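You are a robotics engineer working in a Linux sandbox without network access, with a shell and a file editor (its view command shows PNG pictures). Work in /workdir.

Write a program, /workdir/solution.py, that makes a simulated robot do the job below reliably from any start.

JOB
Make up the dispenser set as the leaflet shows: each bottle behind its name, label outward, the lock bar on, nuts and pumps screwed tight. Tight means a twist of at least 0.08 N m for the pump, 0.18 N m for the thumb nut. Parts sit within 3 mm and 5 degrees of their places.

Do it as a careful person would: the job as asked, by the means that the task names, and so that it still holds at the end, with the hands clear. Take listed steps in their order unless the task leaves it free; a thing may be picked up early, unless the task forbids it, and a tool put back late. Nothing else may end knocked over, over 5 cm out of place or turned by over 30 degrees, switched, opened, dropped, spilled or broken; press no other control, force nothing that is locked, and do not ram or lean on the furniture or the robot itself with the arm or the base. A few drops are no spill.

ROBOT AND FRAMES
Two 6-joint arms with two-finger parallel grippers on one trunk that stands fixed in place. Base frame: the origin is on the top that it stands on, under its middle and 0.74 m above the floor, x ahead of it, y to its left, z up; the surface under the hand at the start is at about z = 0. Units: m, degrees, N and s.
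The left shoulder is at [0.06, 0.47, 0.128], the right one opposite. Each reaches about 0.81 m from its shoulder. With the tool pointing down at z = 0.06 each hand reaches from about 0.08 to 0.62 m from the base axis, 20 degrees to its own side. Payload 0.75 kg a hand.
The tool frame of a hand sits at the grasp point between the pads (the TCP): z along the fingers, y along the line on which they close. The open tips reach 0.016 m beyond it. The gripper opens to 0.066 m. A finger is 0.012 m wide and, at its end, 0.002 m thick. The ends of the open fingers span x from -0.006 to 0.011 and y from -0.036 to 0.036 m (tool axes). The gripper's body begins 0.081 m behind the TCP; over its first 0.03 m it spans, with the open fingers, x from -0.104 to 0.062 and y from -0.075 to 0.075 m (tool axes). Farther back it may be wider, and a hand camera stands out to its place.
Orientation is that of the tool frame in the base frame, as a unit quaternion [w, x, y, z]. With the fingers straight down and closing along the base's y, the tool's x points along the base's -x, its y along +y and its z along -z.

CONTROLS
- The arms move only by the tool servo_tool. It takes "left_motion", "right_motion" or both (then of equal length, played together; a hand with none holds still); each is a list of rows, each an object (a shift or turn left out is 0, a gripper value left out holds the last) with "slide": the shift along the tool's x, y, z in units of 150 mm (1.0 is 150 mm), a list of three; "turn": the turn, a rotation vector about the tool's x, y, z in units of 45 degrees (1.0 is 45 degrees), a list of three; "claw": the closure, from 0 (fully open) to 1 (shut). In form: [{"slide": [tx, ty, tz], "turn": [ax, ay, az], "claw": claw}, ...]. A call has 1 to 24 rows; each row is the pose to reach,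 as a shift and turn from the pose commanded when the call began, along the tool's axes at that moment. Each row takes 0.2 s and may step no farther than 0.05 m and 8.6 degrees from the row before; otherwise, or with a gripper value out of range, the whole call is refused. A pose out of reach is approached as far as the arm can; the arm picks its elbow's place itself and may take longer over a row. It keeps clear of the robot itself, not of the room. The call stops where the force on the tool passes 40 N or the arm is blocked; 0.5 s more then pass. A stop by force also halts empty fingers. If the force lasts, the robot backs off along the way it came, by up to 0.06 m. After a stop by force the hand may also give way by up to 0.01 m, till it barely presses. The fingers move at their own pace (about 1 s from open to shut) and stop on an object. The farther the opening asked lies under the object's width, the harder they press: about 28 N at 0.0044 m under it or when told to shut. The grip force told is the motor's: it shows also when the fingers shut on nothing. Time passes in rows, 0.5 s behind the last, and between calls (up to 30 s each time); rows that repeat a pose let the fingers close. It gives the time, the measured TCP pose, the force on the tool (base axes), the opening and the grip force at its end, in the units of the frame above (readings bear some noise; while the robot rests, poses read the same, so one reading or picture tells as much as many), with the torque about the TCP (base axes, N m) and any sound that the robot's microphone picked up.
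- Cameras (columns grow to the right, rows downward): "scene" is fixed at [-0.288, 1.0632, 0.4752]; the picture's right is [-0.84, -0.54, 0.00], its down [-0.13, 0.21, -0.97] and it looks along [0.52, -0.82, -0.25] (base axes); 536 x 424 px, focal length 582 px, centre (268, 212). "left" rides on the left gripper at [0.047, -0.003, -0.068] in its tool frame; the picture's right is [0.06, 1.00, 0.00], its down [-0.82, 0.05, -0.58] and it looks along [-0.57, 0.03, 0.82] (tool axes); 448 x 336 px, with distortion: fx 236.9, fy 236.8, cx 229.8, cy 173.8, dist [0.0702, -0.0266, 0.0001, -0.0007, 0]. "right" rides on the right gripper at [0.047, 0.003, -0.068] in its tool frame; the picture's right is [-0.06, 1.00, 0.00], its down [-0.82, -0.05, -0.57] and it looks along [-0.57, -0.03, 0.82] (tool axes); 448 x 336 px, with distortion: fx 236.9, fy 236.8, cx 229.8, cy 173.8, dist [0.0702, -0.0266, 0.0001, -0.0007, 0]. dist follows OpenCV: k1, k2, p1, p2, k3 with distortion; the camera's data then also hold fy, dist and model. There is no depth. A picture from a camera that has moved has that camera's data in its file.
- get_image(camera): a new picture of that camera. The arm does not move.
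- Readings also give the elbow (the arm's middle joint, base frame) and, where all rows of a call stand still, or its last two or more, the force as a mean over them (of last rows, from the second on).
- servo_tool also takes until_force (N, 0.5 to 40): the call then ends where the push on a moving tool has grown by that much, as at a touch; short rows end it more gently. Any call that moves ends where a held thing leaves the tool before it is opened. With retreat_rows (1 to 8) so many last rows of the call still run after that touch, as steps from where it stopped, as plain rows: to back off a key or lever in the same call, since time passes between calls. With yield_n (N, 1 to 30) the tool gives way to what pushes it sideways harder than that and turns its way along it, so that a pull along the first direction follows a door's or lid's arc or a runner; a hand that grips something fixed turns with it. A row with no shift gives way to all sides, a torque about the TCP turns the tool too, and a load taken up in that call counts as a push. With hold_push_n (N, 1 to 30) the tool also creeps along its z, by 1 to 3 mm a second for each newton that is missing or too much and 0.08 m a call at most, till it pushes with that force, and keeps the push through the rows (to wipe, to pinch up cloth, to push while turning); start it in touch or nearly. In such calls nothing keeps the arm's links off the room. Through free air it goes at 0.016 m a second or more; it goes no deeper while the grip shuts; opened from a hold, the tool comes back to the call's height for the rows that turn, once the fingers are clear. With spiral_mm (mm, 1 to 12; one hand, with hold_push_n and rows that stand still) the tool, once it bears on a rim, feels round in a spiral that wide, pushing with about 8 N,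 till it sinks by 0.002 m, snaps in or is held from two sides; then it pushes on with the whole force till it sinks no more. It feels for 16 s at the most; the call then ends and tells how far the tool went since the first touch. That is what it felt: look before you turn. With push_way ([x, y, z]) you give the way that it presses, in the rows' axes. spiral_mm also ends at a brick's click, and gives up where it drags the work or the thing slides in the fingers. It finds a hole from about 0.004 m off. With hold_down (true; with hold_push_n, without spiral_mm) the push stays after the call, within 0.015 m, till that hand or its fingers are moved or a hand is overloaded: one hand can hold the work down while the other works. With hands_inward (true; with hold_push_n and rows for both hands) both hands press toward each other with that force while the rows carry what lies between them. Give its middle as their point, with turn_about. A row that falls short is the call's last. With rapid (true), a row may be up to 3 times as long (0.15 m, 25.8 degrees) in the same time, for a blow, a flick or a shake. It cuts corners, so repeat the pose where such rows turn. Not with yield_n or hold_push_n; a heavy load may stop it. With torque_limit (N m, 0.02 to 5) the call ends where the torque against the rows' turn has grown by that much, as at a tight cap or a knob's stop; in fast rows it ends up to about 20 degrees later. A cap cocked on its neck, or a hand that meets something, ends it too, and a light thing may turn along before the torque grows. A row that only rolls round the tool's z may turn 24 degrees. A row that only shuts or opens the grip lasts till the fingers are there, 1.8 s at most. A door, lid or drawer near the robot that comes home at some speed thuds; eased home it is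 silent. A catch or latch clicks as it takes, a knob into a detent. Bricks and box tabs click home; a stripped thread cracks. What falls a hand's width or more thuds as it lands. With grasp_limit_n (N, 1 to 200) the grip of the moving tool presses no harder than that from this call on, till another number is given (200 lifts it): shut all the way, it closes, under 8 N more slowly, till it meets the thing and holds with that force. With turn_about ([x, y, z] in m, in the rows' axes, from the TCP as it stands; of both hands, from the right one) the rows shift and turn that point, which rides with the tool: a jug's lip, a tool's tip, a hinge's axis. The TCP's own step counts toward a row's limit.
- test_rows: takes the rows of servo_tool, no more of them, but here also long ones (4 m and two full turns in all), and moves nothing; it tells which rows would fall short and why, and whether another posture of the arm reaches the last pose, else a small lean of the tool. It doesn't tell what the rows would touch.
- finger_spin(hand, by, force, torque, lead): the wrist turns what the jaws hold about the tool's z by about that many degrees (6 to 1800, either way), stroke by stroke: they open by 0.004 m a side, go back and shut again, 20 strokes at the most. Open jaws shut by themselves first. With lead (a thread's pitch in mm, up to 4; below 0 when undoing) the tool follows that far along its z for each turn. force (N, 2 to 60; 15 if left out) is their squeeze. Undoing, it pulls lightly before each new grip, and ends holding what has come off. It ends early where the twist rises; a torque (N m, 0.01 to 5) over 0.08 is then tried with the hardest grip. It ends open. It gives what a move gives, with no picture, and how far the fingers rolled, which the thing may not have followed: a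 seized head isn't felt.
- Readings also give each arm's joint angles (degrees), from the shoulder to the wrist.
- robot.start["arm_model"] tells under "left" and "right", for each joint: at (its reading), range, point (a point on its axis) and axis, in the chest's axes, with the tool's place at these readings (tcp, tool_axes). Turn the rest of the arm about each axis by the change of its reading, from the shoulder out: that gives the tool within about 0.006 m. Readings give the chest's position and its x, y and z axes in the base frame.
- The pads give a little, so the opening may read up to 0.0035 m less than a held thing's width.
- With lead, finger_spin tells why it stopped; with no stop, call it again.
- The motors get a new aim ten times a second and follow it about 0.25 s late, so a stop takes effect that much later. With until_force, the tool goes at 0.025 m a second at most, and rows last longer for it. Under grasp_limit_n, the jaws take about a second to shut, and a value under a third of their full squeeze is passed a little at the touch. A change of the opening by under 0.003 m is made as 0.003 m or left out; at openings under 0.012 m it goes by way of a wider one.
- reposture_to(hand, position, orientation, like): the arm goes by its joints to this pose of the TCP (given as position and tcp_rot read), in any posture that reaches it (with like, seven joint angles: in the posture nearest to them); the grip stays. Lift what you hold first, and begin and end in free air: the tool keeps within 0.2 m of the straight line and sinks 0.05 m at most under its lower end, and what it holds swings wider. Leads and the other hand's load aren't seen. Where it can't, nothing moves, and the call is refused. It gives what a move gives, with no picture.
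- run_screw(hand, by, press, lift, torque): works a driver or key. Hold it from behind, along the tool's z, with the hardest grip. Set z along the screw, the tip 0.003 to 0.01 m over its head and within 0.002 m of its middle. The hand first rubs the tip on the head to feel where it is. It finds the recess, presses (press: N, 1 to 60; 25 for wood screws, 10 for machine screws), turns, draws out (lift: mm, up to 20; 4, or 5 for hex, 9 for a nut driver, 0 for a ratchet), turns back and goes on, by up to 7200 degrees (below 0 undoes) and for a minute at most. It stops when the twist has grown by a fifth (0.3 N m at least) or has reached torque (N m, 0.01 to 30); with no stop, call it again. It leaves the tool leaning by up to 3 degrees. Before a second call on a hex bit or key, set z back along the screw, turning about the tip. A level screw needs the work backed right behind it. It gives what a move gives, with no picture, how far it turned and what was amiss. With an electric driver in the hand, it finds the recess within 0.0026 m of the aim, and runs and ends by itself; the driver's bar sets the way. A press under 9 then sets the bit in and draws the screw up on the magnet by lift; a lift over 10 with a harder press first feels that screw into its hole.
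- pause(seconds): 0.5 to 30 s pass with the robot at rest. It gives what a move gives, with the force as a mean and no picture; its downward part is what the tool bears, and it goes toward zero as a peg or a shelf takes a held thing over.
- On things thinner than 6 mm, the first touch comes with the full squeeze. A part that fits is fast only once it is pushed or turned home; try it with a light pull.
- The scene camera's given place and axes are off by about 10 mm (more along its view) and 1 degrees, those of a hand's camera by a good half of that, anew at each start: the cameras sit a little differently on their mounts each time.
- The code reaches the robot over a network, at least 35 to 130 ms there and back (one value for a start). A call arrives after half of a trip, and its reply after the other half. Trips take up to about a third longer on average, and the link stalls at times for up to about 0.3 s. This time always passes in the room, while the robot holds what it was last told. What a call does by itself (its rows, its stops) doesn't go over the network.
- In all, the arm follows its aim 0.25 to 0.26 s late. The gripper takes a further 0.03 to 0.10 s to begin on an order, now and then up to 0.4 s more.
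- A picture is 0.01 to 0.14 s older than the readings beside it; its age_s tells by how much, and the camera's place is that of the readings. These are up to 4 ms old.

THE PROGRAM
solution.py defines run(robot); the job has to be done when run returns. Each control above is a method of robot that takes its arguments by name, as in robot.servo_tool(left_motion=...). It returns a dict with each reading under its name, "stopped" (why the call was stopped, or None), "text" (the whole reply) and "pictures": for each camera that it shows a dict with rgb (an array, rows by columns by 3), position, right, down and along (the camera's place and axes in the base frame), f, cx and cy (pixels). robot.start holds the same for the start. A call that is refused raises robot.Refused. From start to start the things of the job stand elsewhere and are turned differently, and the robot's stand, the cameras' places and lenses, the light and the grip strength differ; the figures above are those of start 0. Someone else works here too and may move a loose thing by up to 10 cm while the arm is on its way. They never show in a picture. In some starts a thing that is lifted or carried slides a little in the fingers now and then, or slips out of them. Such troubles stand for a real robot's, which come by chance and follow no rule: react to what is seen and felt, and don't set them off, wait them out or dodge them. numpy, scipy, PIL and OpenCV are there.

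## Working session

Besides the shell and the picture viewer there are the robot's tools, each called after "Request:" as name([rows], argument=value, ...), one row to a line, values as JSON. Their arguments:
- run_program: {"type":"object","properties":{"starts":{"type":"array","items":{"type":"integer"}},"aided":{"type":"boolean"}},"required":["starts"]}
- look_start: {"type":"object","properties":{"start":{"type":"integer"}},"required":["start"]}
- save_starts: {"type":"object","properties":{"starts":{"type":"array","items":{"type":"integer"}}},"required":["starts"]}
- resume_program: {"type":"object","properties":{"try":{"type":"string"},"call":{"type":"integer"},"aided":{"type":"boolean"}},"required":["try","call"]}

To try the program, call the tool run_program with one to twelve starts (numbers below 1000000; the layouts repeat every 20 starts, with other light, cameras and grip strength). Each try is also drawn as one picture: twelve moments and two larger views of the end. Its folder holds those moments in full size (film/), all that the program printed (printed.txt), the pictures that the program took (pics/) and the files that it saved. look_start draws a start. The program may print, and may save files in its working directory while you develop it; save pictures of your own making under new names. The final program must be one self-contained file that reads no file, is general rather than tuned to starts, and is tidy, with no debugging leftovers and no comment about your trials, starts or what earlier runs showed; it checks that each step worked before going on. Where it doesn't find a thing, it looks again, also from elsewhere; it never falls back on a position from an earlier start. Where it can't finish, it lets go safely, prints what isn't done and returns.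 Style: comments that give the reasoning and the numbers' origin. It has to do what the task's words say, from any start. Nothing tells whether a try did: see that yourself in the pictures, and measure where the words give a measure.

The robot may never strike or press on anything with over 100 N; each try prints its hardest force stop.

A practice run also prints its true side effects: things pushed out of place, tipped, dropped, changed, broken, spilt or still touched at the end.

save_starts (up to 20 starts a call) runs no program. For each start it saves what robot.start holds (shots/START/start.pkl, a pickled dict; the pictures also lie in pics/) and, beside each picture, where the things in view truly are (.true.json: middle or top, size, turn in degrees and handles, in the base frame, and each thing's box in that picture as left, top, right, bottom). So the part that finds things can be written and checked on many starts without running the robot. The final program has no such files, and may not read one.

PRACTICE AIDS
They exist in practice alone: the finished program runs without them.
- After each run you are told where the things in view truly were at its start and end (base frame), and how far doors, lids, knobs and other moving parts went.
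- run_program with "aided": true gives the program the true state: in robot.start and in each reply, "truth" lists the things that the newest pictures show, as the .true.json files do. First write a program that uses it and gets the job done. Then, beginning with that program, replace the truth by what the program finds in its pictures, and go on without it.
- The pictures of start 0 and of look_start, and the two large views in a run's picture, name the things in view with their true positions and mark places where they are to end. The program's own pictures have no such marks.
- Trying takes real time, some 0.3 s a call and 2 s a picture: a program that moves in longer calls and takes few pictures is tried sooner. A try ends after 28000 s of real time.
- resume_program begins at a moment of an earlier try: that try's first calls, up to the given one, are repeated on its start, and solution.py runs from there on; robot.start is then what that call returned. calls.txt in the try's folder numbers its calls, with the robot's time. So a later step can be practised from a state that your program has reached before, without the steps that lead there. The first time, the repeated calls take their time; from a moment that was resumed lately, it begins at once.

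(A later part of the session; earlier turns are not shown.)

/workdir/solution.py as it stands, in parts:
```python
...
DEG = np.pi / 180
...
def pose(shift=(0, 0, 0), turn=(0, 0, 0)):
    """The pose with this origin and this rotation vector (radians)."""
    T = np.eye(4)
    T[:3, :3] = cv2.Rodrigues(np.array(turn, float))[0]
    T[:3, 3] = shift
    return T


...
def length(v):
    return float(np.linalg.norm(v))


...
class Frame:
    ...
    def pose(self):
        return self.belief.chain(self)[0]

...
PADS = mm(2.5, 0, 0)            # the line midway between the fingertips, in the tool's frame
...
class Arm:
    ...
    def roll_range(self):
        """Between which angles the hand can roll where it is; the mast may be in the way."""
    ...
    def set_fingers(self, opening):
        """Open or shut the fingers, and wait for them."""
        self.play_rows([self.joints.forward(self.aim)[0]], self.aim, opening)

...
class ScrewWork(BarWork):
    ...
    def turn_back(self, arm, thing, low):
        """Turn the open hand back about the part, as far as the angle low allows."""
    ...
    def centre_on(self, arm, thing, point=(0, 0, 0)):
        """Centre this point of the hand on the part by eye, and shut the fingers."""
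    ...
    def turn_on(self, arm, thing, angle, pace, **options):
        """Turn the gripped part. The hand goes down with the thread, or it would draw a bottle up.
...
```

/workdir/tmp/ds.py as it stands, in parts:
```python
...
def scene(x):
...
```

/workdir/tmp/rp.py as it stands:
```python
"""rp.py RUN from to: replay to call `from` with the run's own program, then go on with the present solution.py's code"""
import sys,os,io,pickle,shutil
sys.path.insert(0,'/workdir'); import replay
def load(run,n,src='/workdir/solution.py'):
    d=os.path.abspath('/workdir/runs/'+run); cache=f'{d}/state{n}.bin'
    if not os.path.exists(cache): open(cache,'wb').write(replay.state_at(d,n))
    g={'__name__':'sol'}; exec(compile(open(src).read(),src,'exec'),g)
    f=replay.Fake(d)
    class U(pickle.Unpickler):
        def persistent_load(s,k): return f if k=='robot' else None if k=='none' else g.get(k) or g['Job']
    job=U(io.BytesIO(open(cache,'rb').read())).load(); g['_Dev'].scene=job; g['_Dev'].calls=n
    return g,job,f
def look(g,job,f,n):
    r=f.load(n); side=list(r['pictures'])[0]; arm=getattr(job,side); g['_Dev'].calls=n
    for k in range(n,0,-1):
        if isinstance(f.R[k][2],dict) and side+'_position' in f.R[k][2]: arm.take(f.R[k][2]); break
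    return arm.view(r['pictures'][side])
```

```bash
cd /workdir; ls runs | tail -40 | tr '\n' ' '; echo; ls runs/057_start227 | head; cat tmp/bs.sh tmp/sm.sh tmp/lg.sh; cat build.py; ls dev
```

```text
051_start218 051_start219 052_start211 052_start212 052_start218 052_start220 052_start221 052_start222 052_start223 052_start224 052_start225 052_start226 053_start225 054_start225 055_start225 056_start225 057_start227 057_start228 057_start229 057_start230 057_start231 057_start232 057_start233 057_start234 057_start235 057_start236 057_start237 057_start239 058_start238 058_start240 058_start241 058_start242 058_start243 058_start244 058_start245 058_start246 058_start247 058_start248 058_start249 058_start250 
calls.txt
dev.txt
film
film.png
log.pkl
pics
printed.txt
solution.py
v000.jpg
v003.jpg
#!/bin/bash
# bs.sh NNN : troubles, tightening and turns of a batch
for d in /workdir/runs/$1_*; do s=$(basename $d); echo "== $s $(grep -E " tighten | screwed " $d/dev.txt | sed -e "s/'//g" | python3 -c "
import sys,re
o=[]
for l in sys.stdin:
    if 'tighten' in l: o.append('%.2f'%max(eval(re.search(r'\[.*\]',l)[0])))
    else: o.append('T%s|'%re.search(r'total: (\d+)',l)[1])
print(' '.join(o))")"; bash /workdir/tmp/sm.sh $s 0 9999 ${2:-130} | grep -vE "DONE| real |out of reach, approached as far as the arm can}$| go \[|CALL servo"; grep TROUBLE $d/dev.txt | grep "out of reach" | cut -c1-120; done
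#!/bin/bash
# summary of a run: tmp/sm.sh RUN [from] [to] [width]
awk -v a=${2:-0} -v b=${3:-99999} '$1>=a && $1<=b' /workdir/runs/$1/dev.txt | grep -E "INJECTED|TROUBLE|trouble|hunted|salvage|DONE|left the tool|alias|real|Error|REFUSED" | sed -e "s/'//g" -e 's/{text: //' -e 's/{step: //' -e 's/{name: //' -e 's/the left arm was stopped: injected/inj/' -e 's/the right arm was stopped: injected/inj/' | grep -v "TROUBLE inj" | cut -c1-${4:-260}
#!/bin/bash
# lg.sh RUN from to pattern
awk -v a=${2:-0} -v b=${3:-99999} '$1>=a && $1<=b' /workdir/runs/$1/dev.txt | grep -E "${4:-stroke|tighten|screwed|gripped|TROUBLE|DONE|nozzle|spiral|measure}" | sed -e "s/'opening'/o/; s/'torque'/t/; s/'by'/by/; s/'squeeze'/sq/; s/CALL servo_tool {'hold_push_n'.*} t [0-9.]* the [a-z]* tool went since the/SPIRAL/; s/'//g" | cut -c1-${5:-150}
"""python3 build.py [final] [extra.py] [RUN CALL]: joins dev/sNN_*.py into solution.py.
With RUN and CALL the job's state at that call is embedded; extra.py then defines resume(job)."""
import glob,sys,re,os,io,pickle,base64,zlib
src=''.join(open(f).read() for f in sorted(glob.glob('/workdir/dev/s[0-9][0-9]_*.py')))
if 'final' in sys.argv:
    src=''.join(l for l in src.splitlines(True) if not l.rstrip().endswith('#DEV'))
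else:
    src+=''.join(open(a).read() for a in sys.argv[1:] if a.endswith('.py'))
    rest=[a for a in sys.argv[1:] if not a.endswith('.py')]
    if rest:
        import replay
        d,n=os.path.abspath('runs/'+rest[0]),int(rest[1]); cache=f'{d}/state{n}.bin'
        if not os.path.exists(cache): open(cache,'wb').write(replay.state_at(d,n))
        src+='''
_STATE=%r
def run(robot):
    import io,base64,zlib
    class U(pickle.Unpickler):
        def persistent_load(s,n): return robot if n=='robot' else None if n=='none' else globals().get(n) or globals()['Job']
    job=U(io.BytesIO(zlib.decompress(base64.b64decode(_STATE)))).load(); _Dev.scene=job; _Dev.calls=%d
    job.__class__=[c for c in globals().values() if isinstance(c,type) and issubclass(c,Scene)][-1]
    for a in job.arms: a.take(robot.start)
    resume(job)
'''%(base64.b64encode(zlib.compress(open(cache,'rb').read())).decode(),n)
    src+=open('/workdir/dev/devlog.py').read()
compile(src,'solution.py','exec'); open('/workdir/solution.py','w').write(src); print(len(src.splitlines()),'lines')
bundle.py
dbg.py
devlog.py
e1.py
e10.py
e11.py
e12.py
e13.py
e14.py
e15.py
e16.py
e2.py
e3.py
e4.py
e5.py
e6.py
e7.py
e8.py
e9.py
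geo.py
kin0.py
p2.py
p3.py
p4.py
p5.py
p6.py
probe_lib.py
s00_head.py
s10_shapes.py
s20_view.py
s30_parts.py
s40_belief.py
s50_arm.py
s60_scene.py
s70_moves.py
s80_stand.py
s82_search.py
s84_hands.py
s85_salvage.py
s86_bottles.py
s88_bar.py
s90_nuts.py
s95_job.py
t1.py
t2.py
```

```bash
cd /workdir; bash tmp/bs.sh 057 | cut -c1-200; for s in 227 228 229 230; do echo "== $s"; grep -E " tighten | screwed " runs/057_start$s/dev.txt | cut -c1-220; done
```

```text
== 057_start227 0.33 T2205| 0.32 T2207| 0.37 T740| 0.49 T723| 0.34 T726|
142 TROUBLE the left arm was stopped: stopped in row 5 (left hand): the held thing left the tool; the commanded pose i}
153 hunted body wash bottle, at: [259.7 339.0 4.6] yaw 5.1 tilt 0.7}
== 057_start228 0.30 T2189| 0.30 T2200| 0.22 T772| 0.30 T739| 0.16 T730|
== 057_start229 0.25 T2199| 0.21 0.24 T2219| 0.29 T752| 0.20 T738| 0.37 T732|
218 TROUBLE the left arm was stopped: stopped in row 8 (left hand): the held thing left the tool; the commanded pose i}
229 hunted thumb nut, at: [283.5 296.4 3.7] yaw 3.6 tilt 2.5}
== 057_start230 0.02 0.39 T2217| 0.32 T2195| 0.36 T729| 0.20 T738| 0.37 T734|
 59 TROUBLE the left arm was stopped: stopped in row 6 (left hand): the held thing left the tool; the commanded pose i}
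 70 hunted shampoo bottle, at: [357.6 371.8 4.8] yaw 0.4 tilt 0.5}
== 057_start231 0.32 T2256| 0.26 T2220| 0.21 T750| 0.23 T727| 0.25 T724|
== 057_start232 0.35 T2211| 0.31 T2188| 0.18 T716| 0.19 T720| 0.37 T722|
== 057_start233 0.22 0.28 T2243| 0.26 T2190| 0.28 T740| 0.28 T736| 0.23 T743|
355 TROUBLE the thumb nut is no longer where it was seen}
== 057_start234 0.29 T2240| 0.03 0.26 T2174| 0.21 T744| 0.25 T740| 0.20 T740|
== 057_start235 0.31 T2220| 0.31 T2205| 0.40 T722| 0.38 T775| 0.39 T735|
212 TROUBLE the thumb nut is no longer where it was seen}
== 057_start236 0.36 T2214| 0.38 T2211| 0.32 T724| 0.37 T726| 0.28 T739|
== 057_start237 0.35 T2197| 0.32 T2199| 0.20 T736| 0.16 T718| 0.58 T720|
276 TROUBLE the thumb nut is no longer where it was seen}
== 057_start239 0.27 T2218| 0.34 T2209| 0.31 T736| 0.18 T727| 0.17 T728|
234 TROUBLE the thumb nut is no longer where it was seen}
== 227
408 tighten {'twists': [0.0, 0.19, 0.31, 0.28, 0.33], 'friction': 0.11}
409 screwed {'total': 2205.972}
512 tighten {'twists': [0.0, 0.16, 0.31, 0.31, 0.32], 'friction': 0.1}
513 screwed {'total': 2207.5527}
625 tighten {'twists': [0.0, 0.15, 0.13, 0.37], 'friction': 0.08}
626 screwed {'total': 740.4251}
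734 tighten {'twists': [0.0, 0.495], 'friction': 0.095}
735 screwed {'total': 723.3357}
839 tighten {'twists': [0.0, 0.13, 0.13, 0.34], 'friction': 0.09}
840 screwed {'total': 726.1101}
== 228
314 tighten {'twists': [0.0, 0.18, 0.2, 0.27, 0.3], 'friction': 0.11}
315 screwed {'total': 2189.0272}
423 tighten {'twists': [0.0, 0.19, 0.22, 0.3, 0.3], 'friction': 0.1}
424 screwed {'total': 2200.0231}
538 tighten {'twists': [0.0, 0.12, 0.12, 0.15, 0.22], 'friction': 0.1}
539 screwed {'total': 772.8227}
634 tighten {'twists': [0.0, 0.12, 0.15, 0.14, 0.3], 'friction': 0.1}
635 screwed {'total': 739.3838}
738 tighten {'twists': [0.0, 0.13, 0.16], 'friction': 0.1}
739 screwed {'total': 730.6901}
== 229
328 tighten {'twists': [0.0, 0.22, 0.25, 0.21, 0.15], 'friction': 0.12}
329 screwed {'total': 2199.7674}
434 tighten {'twists': [0.0, 0.215, 0.165, 0.175, 0.185], 'friction': 0.115}
453 tighten {'twists': [0.0, 0.155, 0.235, 0.215, 0.245], 'friction': 0.115}
454 screwed {'total': 2219.1992}
572 tighten {'twists': [0.0, 0.13, 0.15, 0.01, 0.29], 'friction': 0.1}
573 screwed {'total': 752.787}
679 tighten {'twists': [0.0, 0.11, 0.1, 0.2], 'friction': 0.1}
680 screwed {'total': 738.787}
789 tighten {'twists': [0.0, 0.09, 0.09, 0.1, 0.1, 0.13, 0.37], 'friction': 0.1}
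790 screwed {'total': 732.9178}
== 230
389 tighten {'twists': [0.0, 0.01, 0.02, -0.07, -0.01, -0.01, 0.0, 0.0, 0.02, -0.01, 0.01, -0.01], 'friction': 0.11}
414 tighten {'twists': [0.0, 0.2, 0.26, 0.28, 0.39], 'friction': 0.11}
415 screwed {'total': 2217.2764}
514 tighten {'twists': [0.0, 0.21, 0.28, 0.32, 0.31], 'friction': 0.11}
515 screwed {'total': 2195.0495}
633 tighten {'twists': [0.0, 0.15, 0.15, 0.12, 0.15, 0.36], 'friction': 0.11}
634 screwed {'total': 729.0395}
738 tighten {'twists': [0.0, 0.205], 'friction': 0.105}
739 screwed {'total': 738.5166}
843 tighten {'twists': [0.0, 0.14, 0.14, 0.37], 'friction': 0.11}
844 screwed {'total': 734.7608}
```

```bash
cd /workdir; cat dev/s90_nuts.py | grep -n "DEV" | cut -c1-240; cat dev/devlog.py | head -70; ls dev/e1[0-6].py; tail -n 40 dev/e15.py
```

```text
99:        note("stroke", by=(arm.rolled - before) / DEG, total=thing.turned / DEG, torque=reply[arm.side + "_wrist_torque"][2], opening=arm.opening)  #DEV
123:        note("tighten", twists=np.array(twists), friction=float(np.median(arm.idle)))  #DEV
132:        note("range", low=low / DEG, high=high / DEG)  #DEV
149:                    note("screwed", total=thing.turned / DEG)  #DEV
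205:        note("nozzle", turn=best / DEG, best=float(scores.max()), other=float(rival))  #DEV


# ================================================================ DEV ONLY
import pickle, time, os
class _Dev:
    views=[]; log=[]; scene=None; calls=0; replies=[]; truth={}; lines=[]
def _f(v,k=1): return '['+' '.join('%.1f'%(x*k) for x in np.ravel(v))+']'
def _p(T): return '%s yaw %.1f tilt %.1f'%(_f(T[:3,3],1000),yaw_of(T)/DEG,min(tilt_of(T),np.pi-tilt_of(T))/DEG)
def say(*a): _Dev.lines.append('%3d '%_Dev.calls+' '.join(str(x) for x in a))
def _flush(view):
    if getattr(view,'drawn',None) is None: return
    s=2; im=cv2.resize(((view.rgb[:,:,::-1]/255.)**.7*255).astype(np.uint8),None,fx=s,fy=s,interpolation=cv2.INTER_CUBIC)
    for i,(px,col,text) in enumerate(view.drawn):
        for p in px: cv2.circle(im,tuple(np.rint(((p+.5)*s-.5)*16).astype(int)),18,col,-1,cv2.LINE_AA,4)
        cv2.putText(im,text,(4,im.shape[0]-8-24*i),0,.7,col,2)
    cv2.putText(im,str(view.call)+' '+view.arm.side,(4,24),0,.8,(0,255,255),2)
    cv2.imwrite('v%03d.jpg'%view.call,im,[1,88])
def note(what,**k):
    if what=='try': return
    if what=='scene': _Dev.scene=k['scene']
    elif what=='view':
        for v in _Dev.views: _flush(v)
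        v=k['view']; v.drawn=[]; v.call=_Dev.calls or (0 if v.arm.side=='left' else 999); _Dev.views=[v]
    elif what=='fit':
        v,f=k['view'],k['fit']
        if f is None: say('  ',k['name'],'NOT FOUND'); v.drawn.append(([],(0,0,255),k['name']+' none')); return
        free=v.free
        if k['name']=='fingers': v.free=v.whole
        px=v.visible_edges(k['shape'],f.at)[1]; v.free=free
        text='%s r%.2f m%.2f n%d c%.2f s%.0f'%(k['name'],getattr(f,'rating',f.match),f.match,f.count,getattr(f,'share',0),getattr(f,'surprise',0))
        v.drawn.append((px,((0,255,0),(255,255,0),(255,0,255))[len(v.drawn)%3] if k['ok'] else (0,0,255),text))
        t=k.get('thing'); extra=''
        if t is not None:
            extra=_p(v.pose@f.at) if t.parent is None or t.parent not in (v.arm.hand,) else 'in hand '+_f(six(DOWN@v.arm.camera.at@f.at)/[MM,MM,MM,DEG,DEG,DEG])
        say('  ',v.arm.side[0],'OK ' if k['ok'] else 'BAD',text,extra)
        _Dev.log.append(dict(call=v.call,name=k['name'],side=v.arm.side,at=f.at,info=f.info,ok=k['ok'],angles=v.arm.joints.angles.copy(),opening=v.arm.opening,mount=v.arm.camera.at.copy(),match=f.match,
            held=v.arm.held.name if v.arm.held else None,zeros=v.arm.joints.zeros.copy(),world=None if t is None else t.pose,inhand=t is not None and t.parent is v.arm.hand,placed=t is not None and t.parent is _Dev.scene.stand))
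    elif what=='examine':
        t=k['thing']; say('   examine',t.name,_p(t.pose),' '.join('r%.2f/v%.1f'%(f.rating,f.shown)+('/t%.1f,%d'%f.tube if hasattr(f,'tube') else '') for f in k['fits']))
        if k['fits']: v,f=k['views'][0],k['fits'][0]; v.drawn.append((v.visible_edges(f.shape,f.at)[1],(0,255,0) if f.rating>.48 else (0,0,255),'%s r%.2f'%(t.name,f.rating)))
    elif what=='go':
        d=k['at'][:3,3]-k['T'][:3,3]; r=_Dev.replies[-1][2]
        say(k['side'][0],'go',_f(k['T'][:3,3],1000),'hd %.0f lean %.0f'%(heading_of(-k['T'][:3,0])/DEG,180-tilt_of(k['T'])/DEG),'off',_f(d,1000),_f(six(k['at']@inverse(k['T']))[3:]/DEG),'F',_f(r[k['side']+'_wrist_force']),'lag',_f((k['arm'].aim-k['arm'].joints.angles)/DEG),'mv',_f((k['arm'].joints.angles-k['before'])/DEG),k['stopped'] or '')
    else: say(what,{a:(_p(b) if getattr(b,'shape',0)==(4,4) else np.round(b,4).tolist() if isinstance(b,(np.ndarray,float)) else b) for a,b in k.items()})
class _Recorder:
    def __init__(s,robot): s._r=robot; s.start=robot.start; s.Refused=robot.Refused; _Dev.replies.append(('start',{},s._strip(robot.start)))
    def _strip(s,r):
        r=dict(r); r['pictures']={c:{a:b for a,b in p.items() if a!='rgb'} for c,p in (r.get('pictures') or {}).items()}; return r
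    def __getattr__(s,name):
        def call(**k):
            _Dev.calls+=1
            try: r=getattr(s._r,name)(**k)
            except s.Refused as e:
                _Dev.replies.append((name,k,str(e))); say('REFUSED',name,str(e)[:300]); raise
            _Dev.replies.append((name,k,s._strip(r)))
            if name not in('get_image',) and (name!='servo_tool' or len(k)>1 or r['stopped']):
                t=r['text']; own=[l for l in t.split('\n') if not l.startswith(('left_','right_','chest','time_s','left joints','right joints'))]
                say('CALL',name,{a:b for a,b in k.items() if 'motion' not in a},'t',r.get('time_s'),' | '.join(own)[:600])
            return r
        return call
_run=run
def run(robot):
    t0=time.time()
    try: _run(_Recorder(robot))
    except BaseException:
        import traceback; say(traceback.format_exc()); raise
    finally:
        for v in _Dev.views: _flush(v)
        if _Dev.scene:
            for a in _Dev.scene.arms: say(a.side,'zeros',_f(a.joints.zeros/DEG),'mount',_f((a.camera.at-a.told_mount)[:3,3],1000),'sag',_f(a.sag/DEG))
dev/e10.py
dev/e11.py
dev/e12.py
dev/e13.py
dev/e14.py
dev/e15.py
dev/e16.py

    def bottle(b):
        arm = job.left
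        job.locate_bottle(b)
        grips = [grip_at(0, BOTTLE_SHOULDER - 2 * MM, h * DEG) for h in (90, -90, 0, 180)]
        job.pick(arm, b, job.choose_grip(arm, b, grips, job.stand.pose @ b.goal, GAPE), 48 * MM)
        drop(arm, job.hand_for(arm, b.goal, 0.06))

    attempt(job.locate_bottle, job.bottles[0])
    attempt(job.locate_nut, job.nuts[0]); attempt(job.locate_nut, job.nuts[1])
    for n, e in zip(job.nuts, (-POST, POST)):
        if n.known: attempt(nut, n, e)
    attempt(job.survey_rack, job.bar)
    attempt(bar)
    for p, b in zip(job.pumps, job.bottles):
        if p.known: attempt(pump, p, b)
    for b in job.bottles:
        attempt(bottle, b)
    items, data = [], []
    def keep(v, item):
        r = _Dev.replies[-1][2]
        for t in r.get('truth') or []:
            if t['name'].split()[-1] in ('bottle', 'bar', 'pump', 'nut') and all(t['name'] != u['name'] or length(np.subtract(t['centre'], u['centre'])) > 0.01 for u in items):
                items.append(t)
        data.append(dict(call=v.call, item=item, side=v.arm.side, pose=v.pose, free=np.packbits(v.free), rgb=cv2.imencode('.png', v.rgb.astype(np.uint8))[1], pic=r['pictures'][v.arm.side], truth=r.get('truth'), stand=job.stand.pose, rack=job.rack.pose if job.rack.known else None))
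    for arm in job.arms:
        for x, y in ((0.22, 0.3), (0.4, 0.3), (0.4, 0.13), (0.2, 0.13)):
            here = np.array([x, arm.sign * y, 0])
            v = job.look_at(arm, here, job.outward(arm, here), 0.32)
            if v: keep(v, None)
    for t in sorted(items, key=lambda t: t['centre'][1]):
        arm = job.left if t['centre'][1] > 0 else job.right
        for turn, dist, off in ((0, 0.28, 0.04), (60, 0.28, 0.04), (-40, 0.18, 0.01)):
            here = np.array(t['centre']) + rng.uniform(-off, off, 3) * (1, 1, 0)
            try:
                v = job.look_at(arm, here, job.outward(arm, here) + arm.sign * turn * DEG, dist)
            except Trouble:
                continue
            if v: keep(v, t)
    pickle.dump(data, open('ds.pkl', 'wb'))
```

```bash
cd /workdir; bash tmp/lg.sh 057_start227 640 840 "stroke|tighten|screwed|nozzle|SPIRAL|spiral" 170; echo; bash tmp/lg.sh 057_start237 640 1000 "stroke|tighten|screwed|nozzle|SPIRAL|spiral" 170 | tail -42
```

```text
666 SPIRAL first touch: [-0.0003, -0.0037, 0.0016]
684 stroke {by: 148.7027, total: 148.7027, t: 0.11, o: 0.03}
695 stroke {by: 177.9466, total: 326.6494, t: 0.09, o: 0.03}
705 stroke {by: 179.9782, total: 506.6276, t: 0.08, o: 0.03}
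715 stroke {by: 152.8265, total: 659.4541, t: 0.1, o: 0.03}
716 stroke {by: 26.5024, total: 685.9564, t: 0.1, o: 0.03}
727 stroke {by: 35.5361, total: 721.4925, t: -0.05, o: 0.03}
734 stroke {by: 1.8432, total: 723.3357, t: 0.59, o: 0.0304}
734 tighten {twists: [0.0, 0.495], friction: 0.095}
735 screwed {total: 723.3357}
740 nozzle {turn: 0.0, best: 0.9531, other: 0.1692}
768 SPIRAL first touch: [0.0021, -0.0027, 0.0001]
783 stroke {by: 141.8768, total: 141.8768, t: 0.09, o: 0.0304}
796 stroke {by: 189.7492, total: 331.626, t: 0.13, o: 0.0307}
807 stroke {by: 179.5651, total: 511.191, t: 0.08, o: 0.0307}
817 stroke {by: 149.2079, total: 660.3989, t: 0.08, o: 0.0307}
818 stroke {by: 31.853, total: 692.2519, t: 0.05, o: 0.0307}
830 stroke {by: 26.0768, total: 718.3287, t: -0.1, o: 0.0307}
837 stroke {by: 2.1797, total: 720.5084, t: 0.22, o: 0.0307}
838 stroke {by: 3.0287, total: 723.537, t: 0.22, o: 0.0307}
839 stroke {by: 2.573, total: 726.1101, t: 0.43, o: 0.0307}
839 tighten {twists: [0.0, 0.13, 0.13, 0.34], friction: 0.09}
840 screwed {total: 726.1101}

654 SPIRAL first touch: [0.0005, 0.0032, -0.0002]
672 stroke {by: 156.1531, total: 156.1531, t: 0.12, o: 0.0307}
683 stroke {by: 179.6299, total: 335.783, t: 0.08, o: 0.0307}
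691 stroke {by: 180.5962, total: 516.3792, t: 0.05, o: 0.0307}
704 stroke {by: 143.3664, total: 659.7456, t: 0.07, o: 0.0307}
705 stroke {by: 36.2704, total: 696.016, t: 0.09, o: 0.0307}
715 stroke {by: 16.8154, total: 712.8314, t: -0.11, o: 0.0307}
723 stroke {by: 2.9045, total: 715.7359, t: 0.23, o: 0.0307}
724 stroke {by: 2.5691, total: 718.305, t: 0.25, o: 0.0307}
724 tighten {twists: [0.0, 0.14, 0.16], friction: 0.09}
725 screwed {total: 718.305}
730 nozzle {turn: 0.0, best: 0.8542, other: 0.2966}
760 SPIRAL first touch: [0.0003, -0.0024, -0.0002]
777 stroke {by: 160.2312, total: 160.2312, t: 0.06, o: 0.03}
790 stroke {by: 180.2818, total: 340.5131, t: 0.06, o: 0.0304}
800 stroke {by: 179.7059, total: 520.219, t: 0.08, o: 0.0304}
812 stroke {by: 139.7829, total: 660.0019, t: 0.07, o: 0.03}
813 stroke {by: 39.5268, total: 699.5286, t: 0.12, o: 0.03}
824 stroke {by: 10.9448, total: 710.4734, t: -0.07, o: 0.0301}
832 stroke {by: 2.3867, total: 712.8601, t: 0.23, o: 0.0306}
833 stroke {by: 2.8324, total: 715.6925, t: 0.22, o: 0.0306}
834 stroke {by: 3.2745, total: 718.967, t: 0.24, o: 0.0306}
835 stroke {by: 1.9644, total: 720.9314, t: 0.66, o: 0.0306}
835 tighten {twists: [0.0, 0.15, 0.14, 0.16, 0.58], friction: 0.08}
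836 screwed {total: 720.9314}
```

```bash
cd /workdir; ls -t dev/e*.py tmp/*.py | head -20; for r in 053 054 055 056; do ls runs/${r}_start225 | head -8 | tr '\n' ' '; echo; done; grep -n "def resume" -A45 runs/056_start225/solution.py | cut -c1-200 | head -80
```

```text
tmp/final.py
tmp/eq.py
tmp/z2.py
tmp/sol052.py
tmp/z1.py
tmp/y2.py
tmp/y3.py
tmp/y1.py
tmp/x5.py
tmp/_all.py
tmp/x4.py
tmp/q3.py
tmp/x3.py
tmp/ed53.py
tmp/x1.py
tmp/x2.py
tmp/ed52.py
tmp/rp.py
tmp/ed51.py
tmp/ed50.py
calls.txt film film.png pics printed.txt solution.py 
calls.txt film film.png pics printed.txt solution.py 
calls.txt film film.png pics printed.txt solution.py 
calls.txt film film.png pics printed.txt solution.py 
```

```bash
cd /workdir; cat tmp/z2.py; echo ------; cat tmp/z1.py | head -50; cat runs/056_start225/printed.txt | head -60; grep -n "def roll" -A32 solution.py; grep -n "def slacken" -A22 solution.py; cat replay.py
```

```text
from rp import *
import numpy as np
g,job,f=load('052_start224',730); globals().update({k:v for k,v in g.items() if not k.startswith('__')})
pump=[p for p in job.pumps if not p.placed][0]; arm=job.right
print([(t.name,(t.pose[:3,3]*1000).round()) for t in job.things if t.known])
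goal=job.stand.pose@pump.goal
for h in (90,-90):
    grip=hand_pose(TURN_GRIP,h*DEG)
    print(h,job.room(pump,pump.pose,grip),job.reaches(arm,pump.pose@grip),job.reaches(arm,arm.eased(goal@grip)), heading_of(-(pump.pose@grip)[:3,0])/DEG, heading_of(-(goal@grip)[:3,0])/DEG)
    for T in (pump.pose@grip, arm.eased(goal@grip)):
        way_in = T @ pose((0, 0, -0.08))
        for P in (T, arm.eased(way_in), arm.eased(raised(way_in, 0.24))):
            Q=P@inverse(arm.hand.at); a=arm.joints.backward(Q,arm.joints.guess(Q)); print('   ',(wrap(a-arm.joints.zeros)/DEG).round(),round(arm.joints.rightmost(a),3),arm.solve(P) is not None)
print(arm.joints.limits/DEG)
------
from rp import *
import numpy as np,time,cv2,sys
run=sys.argv[1]; ns=[int(a) for a in sys.argv[2:]]
tiles=[]
for n in ns:
    g,job,f=load(run,n); G=type('G',(),g)
    pump=[p for p in job.pumps if p.turned is not None and not p.placed][0]
    v=look(g,job,f,n); g['_Dev'].lines.clear()
    pump.loosen(g['spread_of']((3,3,4),(.5,.5,3)))
    job.track_stand(v)
    before=pump.pose.copy()
    ok=job.track(v,pump,0.4)
    print(n,'moved',((pump.pose-before)[:3,3]*1000).round(1),ok)
    job.find_nozzle(v,pump)
    job.track(v,pump)
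    print('\n'.join(g['_Dev'].lines))
    at=pump.seen_from(v.arm.camera); c=v.project(g['carry'](at,(0,0,.03))).astype(int)
    s=4; im=cv2.resize(((v.rgb[:,:,::-1]/255.)**.6*255).astype(np.uint8),None,fx=s,fy=s,interpolation=cv2.INTER_CUBIC)
    for p in v.visible_edges(pump.shape,at)[1]: cv2.circle(im,tuple(np.rint((p+.5)*s-.5).astype(int)),1,(0,255,0),-1)
    im=cv2.copyMakeBorder(im,300,300,300,300,0); x,y=c*s+300
    tiles.append(im[y-270:y+270,x-270:x+270])
while len(tiles)%3: tiles.append(tiles[0]*0)
cv2.imwrite('m.png',np.vstack([np.hstack(tiles[i:i+3]) for i in range(0,len(tiles),3)]))
start j -15.2 tq 0.11 o 0.0245 [-56.0] 
on j -17.0 tq 0.07 o 0.0245 [-58.0] 
on j -18.4 tq 0.11 o 0.0245 [-59.0] 
on j -19.9 tq 0.09 o 0.0245 [-61.0] 
on j -21.4 tq 0.04 o 0.0245 [-62.0] 
on j -23.0 tq 0.09 o 0.0245 [-64.0] 
on j -24.4 tq 0.11 o 0.0245 [-65.0] 
on j -25.9 tq 0.06 o 0.0245 [-67.0] 
on j -27.4 tq 0.09 o 0.0245 [-68.0] 
on j -28.9 tq 0.14 o 0.0245 [-70.0] 
on j -30.4 tq 0.1 o 0.0245 [-71.0] 
on j -32.2 tq 0.12 o 0.0245 [-73.0] 
on j -33.4 tq 0.11 o 0.0245 [-74.0] 
on j -34.9 tq 0.15 o 0.0245 [-76.0] 
on j -36.6 tq 0.17 o 0.0245 [-77.0] 
on j -37.8 tq 0.13 o 0.0245 [-79.0] 
on j -39.6 tq 0.16 o 0.0245 [-80.0] 
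on j -40.7 tq 0.2 o 0.0245 [-81.0] 
on j -42.4 tq 0.21 o 0.0245 [-83.0] 
on j -44.0 tq 0.18 o 0.0245 [-85.0] 
on j -45.4 tq 0.24 o 0.0245 [-86.0] 
on j -47.0 tq 0.23 o 0.0245 [-87.0] 
on j -48.3 tq 0.25 o 0.0245 [-89.0] 
on j -49.9 tq 0.26 o 0.0245 [-90.0] 
on j -51.3 tq 0.31 o 0.0245 [-91.0] 
on j -52.9 tq 0.3 o 0.0245 [-92.0] 
on j -54.3 tq 0.3 o 0.0245 [-93.0] 
on j -55.8 tq 0.33 o 0.0245 [-94.0] 
on j -57.3 tq 0.31 o 0.0245 [-95.0] 
on j -58.9 tq 0.28 o 0.0247 [-95.0] 
on j -60.4 tq 0.27 o 0.0249 [-95.0] 
1100:    def rolled(self):
1101-        """The last joint's angle, counted the way that a screw is done up."""
1102-        return self.joints.sense * self.joints.angles[5]
1103-
1104:    def roll(self, angle, pace=23 * DEG, press=0.0, **options):
1105-        """Turn the last joint by so much, at pace a row as far as 22 rows allow, the hand
1106-        first aiming deeper by press."""
1107-        if self.adrift:
1108-            self.relax()
1109-        count = min(int(abs(angle) / pace) + 1, 22)
1110-        turns = [angle * min(k / count, 1) for k in range(0 if press else 1, count + 2)]
1111-        rows = [{"slide": [0, 0, press / SLIDE], "turn": [0, 0, float(turn / TURN)]} for turn in turns]
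1112-        self.aim = self.joints.backward(self.joints.forward(self.aim)[0] @ pose((0, 0, press)), self.aim)
1113-        self.aim[5] += self.joints.sense * angle
1114-        return self.call("servo_tool", **{self.side + "_motion": rows}, **options)
1115-
1116:    def roll_range(self):
1117-        """Between which angles the hand can roll where it is; the mast may be in the way."""
1118-        ends = []
1119-        for end in (-160 * DEG, 160 * DEG):
1120-            turns = np.linspace(0, end - self.rolled, 25)
1121-            rows = [{"turn": [0, 0, float(turn / TURN)]} for turn in turns[1:]]
1122-            short = re.search(r"rows? (\d+)", self.robot.test_rows(**{self.side + "_motion": rows})["text"])
1123-            ends.append(self.rolled + turns[max(int(short[1]) - 3, 0) if short else -1])
1124-        return ends
1125-
1126-    def set_fingers(self, opening):
1127-        """Open or shut the fingers, and wait for them."""
1128-        self.play_rows([self.joints.forward(self.aim)[0]], self.aim, opening)
1129-
1130-    def view(self, picture=None):
1131-        """A picture from the hand's camera, the fingers masked."""
1132-        view = View(picture or self.robot.get_image(camera=self.side)["pictures"][self.side])
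1133-        self.refine(view.told @ inverse(self.told_mount))
1134-        # The wander is alike in poses within about 0.2 m and 140 degrees of each other.
1135-        moved = six(inverse(self.read_then) @ self.read())
1136-        apart = length(moved[:3]) ** 2 / 0.2 ** 2 + length(moved[3:]) ** 2 / 2.5 ** 2
1137-        self.hand.fade(np.exp(-apart / 2 - 0.005), WANDER)
1138-        self.read_then = self.read()
1139-        view.arm, view.pose = self, self.camera.pose
1140-        view.whole = view.free.copy()
1141-        for hull in finger_hulls(self.opening):
1142-            view.cover(carry(inverse(self.camera.at), hull))
1143-        return view
1144-
1145-
1146-# ---------------------------------------------------------------- looking
1147-
1148-# The fingers leave the upper half of a hand's picture free. This ray (tool axes)
1006:    def slacken(self):
1007-        """In free air, shift the aim till the motors no longer strain against the joints' friction.
1008-        They do so with up to 10 N, which would creep the stand along when the hand turns on it."""
1009-        T, J, _ = self.joints.forward(self.joints.angles)
1010-        force = self.force @ T[:3, :3]
1011-        aim = self.aim + STRAIN * (np.r_[force, np.cross(WRIST, force)] @ J)
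1012-        self.play_rows([self.joints.forward(aim)[0]], aim)
1013-
1014-    def play_rows(self, poses, aim, opening=None, **options):
1015-        """Command these read poses, the last of which has the angles aim."""
1016-        start = self.joints.forward(self.aim)[0]
1017-        for first in range(0, len(poses), 24):
1018-            rows, turn = [], np.zeros(3)
1019-            for T in poses[first:first + 24]:
1020-                step = six(inverse(start) @ T)
1021-                # Past half a turn the rotation vector has to go on, not flip.
1022-                if step[3:] @ turn < 0 and length(turn) > 2:
1023-                    step[3:] *= 1 - 2 * np.pi / length(step[3:])
1024-                turn = step[3:]
1025-                rows.append({"slide": (step[:3] / SLIDE).tolist(), "turn": (turn / TURN).tolist()})
1026-                if opening is not None:
1027-                    rows[-1]["claw"] = float(np.clip(1 - opening / GAPE, 0, 1))
1028-            self.aim, start = aim, T
"""python3 replay.py RUN_DIR : runs solution.py against the recorded replies (in tmp/replay)."""
import sys,os,io,pickle,glob,shutil,numpy as np,cv2
class Done(BaseException): pass
class Fake:
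    class Refused(Exception): pass
    hook=None
    def __init__(s,d):
        s.d=d; s.R=pickle.load(open(d+'/log.pkl','rb'))['replies']; s.i=0
        s.files=sorted((f for f in glob.glob(s.d+'/pics/*.png') if not os.path.basename(f).startswith('000_')),key=lambda f:int(os.path.basename(f).split('_')[0]))
        s.files=s.files[len(s.files)-sum(1 for x in s.R[1:] if not isinstance(x[2],str) and x[2]['pictures']):]
        s.start=s.load(0)
    def load(s,i):
        r=dict(s.R[i][2])
        k=sum(1 for x in s.R[1:i] if not isinstance(x[2],str) and x[2]['pictures'])
        def rd(f): im=cv2.imread(f); return None if im is None else im[:,:,::-1].copy()
        r['pictures']={c:dict(p,rgb=rd('%s/pics/000_%s.png'%(s.d,c) if i==0 else s.files[k])) for c,p in r['pictures'].items()}; return r
    def __getattr__(s,name):
        def call(**k):
            s.i+=1
            if s.hook: s.hook()
            if s.i>=len(s.R) or s.R[s.i][0]!=name: print('diverged at',s.i,name); raise Done()
            if isinstance(s.R[s.i][2],str): raise s.Refused(s.R[s.i][2])
            return s.load(s.i)
        return call
def play(d,src,out,hook=None):
    shutil.rmtree(out,ignore_errors=True); os.makedirs(out); here=os.getcwd(); os.chdir(out)
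    g={'__name__':'sol'}; exec(compile(open(src).read(),src,'exec'),g); f=Fake(d)
    if hook: f.hook=lambda: hook(g)
    try: g['run'](f)
    except Done: pass
    finally: os.chdir(here)
def state_at(d,n):
    buf=io.BytesIO()
    def hook(g):
        if g['_Dev'].calls<n: return
        names={id(v):k for k,v in g.items() if isinstance(v,g['Kind']) or isinstance(v,type) and v.__module__=='sol'}
        class P(pickle.Pickler):
            def persistent_id(s,o): return 'robot' if isinstance(o,g['_Recorder']) else 'none' if isinstance(o,g['View']) else names.get(id(o))
        P(buf).dump(g['_Dev'].scene); raise Done()
    play(d,d+'/solution.py','/workdir/tmp/replay_state',hook); assert buf.tell(); return buf.getvalue()
if __name__=='__main__':
    play(os.path.abspath(sys.argv[1]),'/workdir/solution.py','/workdir/tmp/replay'+(sys.argv[2] if len(sys.argv)>2 else ''))
```

```bash
cd /workdir; cp solution.py tmp/final_058.py; cat > dev/e17.py <<'E'

def resume(job):
    arm = job.right
    pump = [p for p in job.pumps if p.turned is not None and not p.placed][0]
    def true():
        r = arm.robot.get_image(camera="right")
        out = []
        for t in r.get('truth') or []:
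            if t['name'] == 'pump' and length(np.subtract(t['centre'], pump.pose[:3, 3])[:2]) < 0.03: out.append(('pump', t.get('turn_deg', t.get('turn')), np.round(t['centre'], 4).tolist()))
            elif 'bottle' in t['name'] and 'tray' not in t['name'] and length(np.subtract(t['centre'], pump.pose[:3, 3])[:2]) < 0.03: out.append(('bottle', t.get('turn_deg', t.get('turn'))))
            elif 'stand' in t['name']: out.append(('stand', t.get('turn_deg', t.get('turn'))))
        if not hasattr(true, 'once'): true.once = 1; print(r.get('truth')[:2])
        return out
    low, high = arm.roll_range()
    print('turned', pump.turned / DEG, 'idle', np.median(arm.idle), 'range', low / DEG, high / DEG, arm.rolled / DEG)
    arm.set_fingers(pump.kind.opening)
    job.turn_back(arm, pump, low)
    job.centre_on(arm, pump, PADS)
    print('start', true(), 'squeeze', arm.squeeze)
    over = 0
    for k in range(40):
        tw, _ = job.turn_on(arm, pump, 2 * DEG, 3 * DEG)
        print('on %.1f twist %.2f o %.4f' % (pump.turned / DEG, tw, arm.opening), true())
        over += tw > 0.3
        if over >= 2: break
    arm.set_fingers(pump.kind.opening)
    print('open', true())
E
python3 build.py dev/e17.py 057_start227 819; sed -n 815,832p runs/057_start227/calls.txt | tr '\n' ';'; python3 - <<'E'
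import json,glob
f=sorted(glob.glob('/workdir/shots/*/pics/*scene.true.json'))[0]; print(json.load(open(f))[:1] if isinstance(json.load(open(f)),list) else str(json.load(open(f)))[:600])
E
```

```text
2636 lines
815 1382.6 s servo_tool;816 1383.8 s servo_tool;817 1387.5 s servo_tool;818 1390.7 s servo_tool;819 1391.7 s servo_tool;820 1393.6 s servo_tool;821 1394.6 s servo_tool;822 1395.6 s servo_tool;823 1398.0 s servo_tool;824 1400.3 s servo_tool;825 1400.4 s get_image;826 1402.1 s servo_tool;827 1403.1 s servo_tool;828 1404.0 s servo_tool;829 1405.2 s servo_tool;830 1410.5 s servo_tool;831 1411.5 s servo_tool;832 1411.7 s get_image;{'time_s': 0.0, 'things': [{'name': 'dispenser stand', 'centre': [0.373, 0.031, 0.064], 'size': [0.274, 0.08, 0.128], 'yaw': -15.0, 'tilt': 0, 'foot_top_z': [0.0, 0.128], 'box': [219, 221, 329, 305]}, {'name': 'shampoo bottle', 'centre': [0.365, 0.382, 0.068], 'size': [0.048, 0.048, 0.123], 'yaw': -88.0, 'tilt': 0, 'foot_top_z': [0.006, 0.129], 'box': [144, 279, 184, 356]}, {'name': 'conditioner bottle', 'centre': [0.465, 0.386, 0.068], 'size': [0.048, 0.048, 0.123], 'yaw': -88.0, 'tilt': 0, 'foot_top_z': [0.006, 0.129], 'box': [101, 269, 141, 342]}, {'name': 'body wash bottle', 'centre': [0.2
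```

```bash
cd /workdir; sed -i "s/t.get('turn_deg', t.get('turn'))/t['yaw']/g" dev/e17.py; python3 build.py dev/e17.py 057_start227 819
```

```text
2636 lines
```

Request:
resume_program(try="057_start227", call=819, aided=true)

```text
start 227: the program ran to its end; ended at 1431 s after 51 calls; force stops 0; side effects: none; picture: runs/059_start227/film.png
truly, at the start (base frame, m): dispenser stand middle [0.379, -0.006, 0.064], turned 142.0 degrees; shampoo bottle middle [0.355, 0.347, 0.068], turned -86.0 degrees; conditioner bottle middle [0.455, 0.354, 0.068], turned -86.0 degrees; body wash bottle middle [0.255, 0.339, 0.068], turned -86.0 degrees; lock bar middle [0.382, -0.245, 0.024], turned -6.0 degrees; pump middle [0.281, -0.325, 0.074], turned -96.0 degrees; pump middle [0.366, -0.334, 0.074], turned -96.0 degrees; pump middle [0.45, -0.343, 0.074], turned -96.0 degrees; thumb nut middle [0.311, 0.258, 0.016], turned 4.0 degrees; thumb nut middle [0.411, 0.265, 0.016], turned 4.0 degrees; blue bottle tray middle [0.358, 0.312, 0.007], turned -86.0 degrees; blue pump tray middle [0.377, -0.29, 0.047], turned -96.0 degrees; dispenser leaflet middle [0.679, 0.115, 0.133], turned -92.0 degrees
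truly, at the end (base frame, m): dispenser stand middle [0.212, 0.008, 0.064], turned -169.0 degrees; shampoo bottle middle [0.277, 0.021, 0.074], turned -171.0 degrees; conditioner bottle middle [0.213, 0.008, 0.074], turned -171.0 degrees; body wash bottle middle [0.148, -0.004, 0.074], turned -171.0 degrees; lock bar middle [0.213, 0.008, 0.112], turned 11.0 degrees; pump middle [0.213, 0.015, 0.1], turned 172.0 degrees; pump middle [0.146, 0.002, 0.1], turned -163.0 degrees; pump middle [0.277, 0.027, 0.1], turned -175.0 degrees; thumb nut middle [0.332, 0.031, 0.125], turned -70.0 degrees; thumb nut middle [0.093, -0.015, 0.125], turned -70.0 degrees; blue bottle tray middle [0.358, 0.312, 0.007], turned -86.0 degrees; blue pump tray middle [0.377, -0.29, 0.047], turned -96.0 degrees; dispenser leaflet middle [0.679, 0.115, 0.133], turned -92.0 degrees
turned 692.2518960877267 idle 0.09 range -160.0 160.0 124.97590093609796
[{'name': 'dispenser stand', 'centre': [0.212, 0.008, 0.064], 'size': [0.274, 0.08, 0.128], 'yaw': -169.0, 'tilt': 0, 'foot_top_z': [0.0, 0.128]}, {'name': 'shampoo bottle', 'centre': [0.277, 0.021, 0.074], 'size': [0.048, 0.048, 0.123], 'yaw': -171.0, 'tilt': 0, 'foot_top_z': [0.012, 0.135]}]
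start [('stand', -169.0), ('bottle', -169.0), ('pump', -131.0, [0.142, -0.001, 0.1])] squeeze 32.3
on 693.9 twist 0.04 o 0.0307 [('stand', -169.0), ('bottle', -169.0), ('pump', -133.0, [0.142, -0.001, 0.1])]
on 695.8 twist 0.04 o 0.0307 [('stand', -169.0), ('bottle', -169.0), ('pump', -135.0, [0.142, -0.001, 0.1])]
on 697.9 twist 0.02 o 0.0307 [('stand', -169.0), ('bottle', -169.0), ('pump', -137.0, [0.142, 0.0, 0.1])]
on 699.8 twist 0.00 o 0.0307 [('stand', -169.0), ('bottle', -169.0), ('pump', -139.0, [0.143, 0.0, 0.1])]
on 702.0 twist 0.01 o 0.0307 [('stand', -169.0), ('bottle', -169.0), ('pump', -141.0, [0.143, 0.0, 0.1])]
on 703.9 twist 0.07 o 0.0307 [('stand', -169.0), ('bottle', -169.0), ('pump', -143.0, [0.143, 0.0, 0.1])]
on 705.8 twist 0.07 o 0.0307 [('stand', -169.0), ('bottle', -169.0), ('pump', -145.0, [0.143, 0.0, 0.1])]
on 707.7 twist 0.03 o 0.0307 [('stand', -169.0), ('bottle', -169.0), ('pump', -147.0, [0.143, 0.0, 0.1])]
on 709.8 twist 0.08 o 0.0307 [('stand', -169.0), ('bottle', -169.0), ('pump', -149.0, [0.143, 0.0, 0.1])]
on 711.6 twist 0.12 o 0.0307 [('stand', -169.0), ('bottle', -170.0), ('pump', -151.0, [0.144, 0.0, 0.1])]
on 714.1 twist 0.08 o 0.0307 [('stand', -169.0), ('bottle', -170.0), ('pump', -153.0, [0.144, 0.0, 0.1])]
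on 715.6 twist 0.14 o 0.0307 [('stand', -169.0), ('bottle', -170.0), ('pump', -155.0, [0.144, 0.0, 0.1])]
on 717.7 twist 0.15 o 0.0307 [('stand', -169.0), ('bottle', -170.0), ('pump', -157.0, [0.144, 0.001, 0.1])]
on 719.3 twist 0.18 o 0.0307 [('stand', -169.0), ('bottle', -170.0), ('pump', -158.0, [0.144, 0.001, 0.1])]
on 721.5 twist 0.17 o 0.0307 [('stand', -169.0), ('bottle', -170.0), ('pump', -161.0, [0.145, 0.001, 0.1])]
on 723.4 twist 0.13 o 0.0307 [('stand', -169.0), ('bottle', -171.0), ('pump', -162.0, [0.145, 0.001, 0.1])]
on 725.4 twist 0.38 o 0.0307 [('stand', -169.0), ('bottle', -171.0), ('pump', -163.0, [0.145, 0.001, 0.1])]
on 727.2 twist 0.34 o 0.0307 [('stand', -169.0), ('bottle', -171.0), ('pump', -163.0, [0.145, 0.001, 0.1])]
open [('stand', -169.0), ('bottle', -171.0), ('pump', -163.0, [0.146, 0.002, 0.1])]
```

```bash
cd /workdir; python3 build.py
```

```text
2599 lines
```

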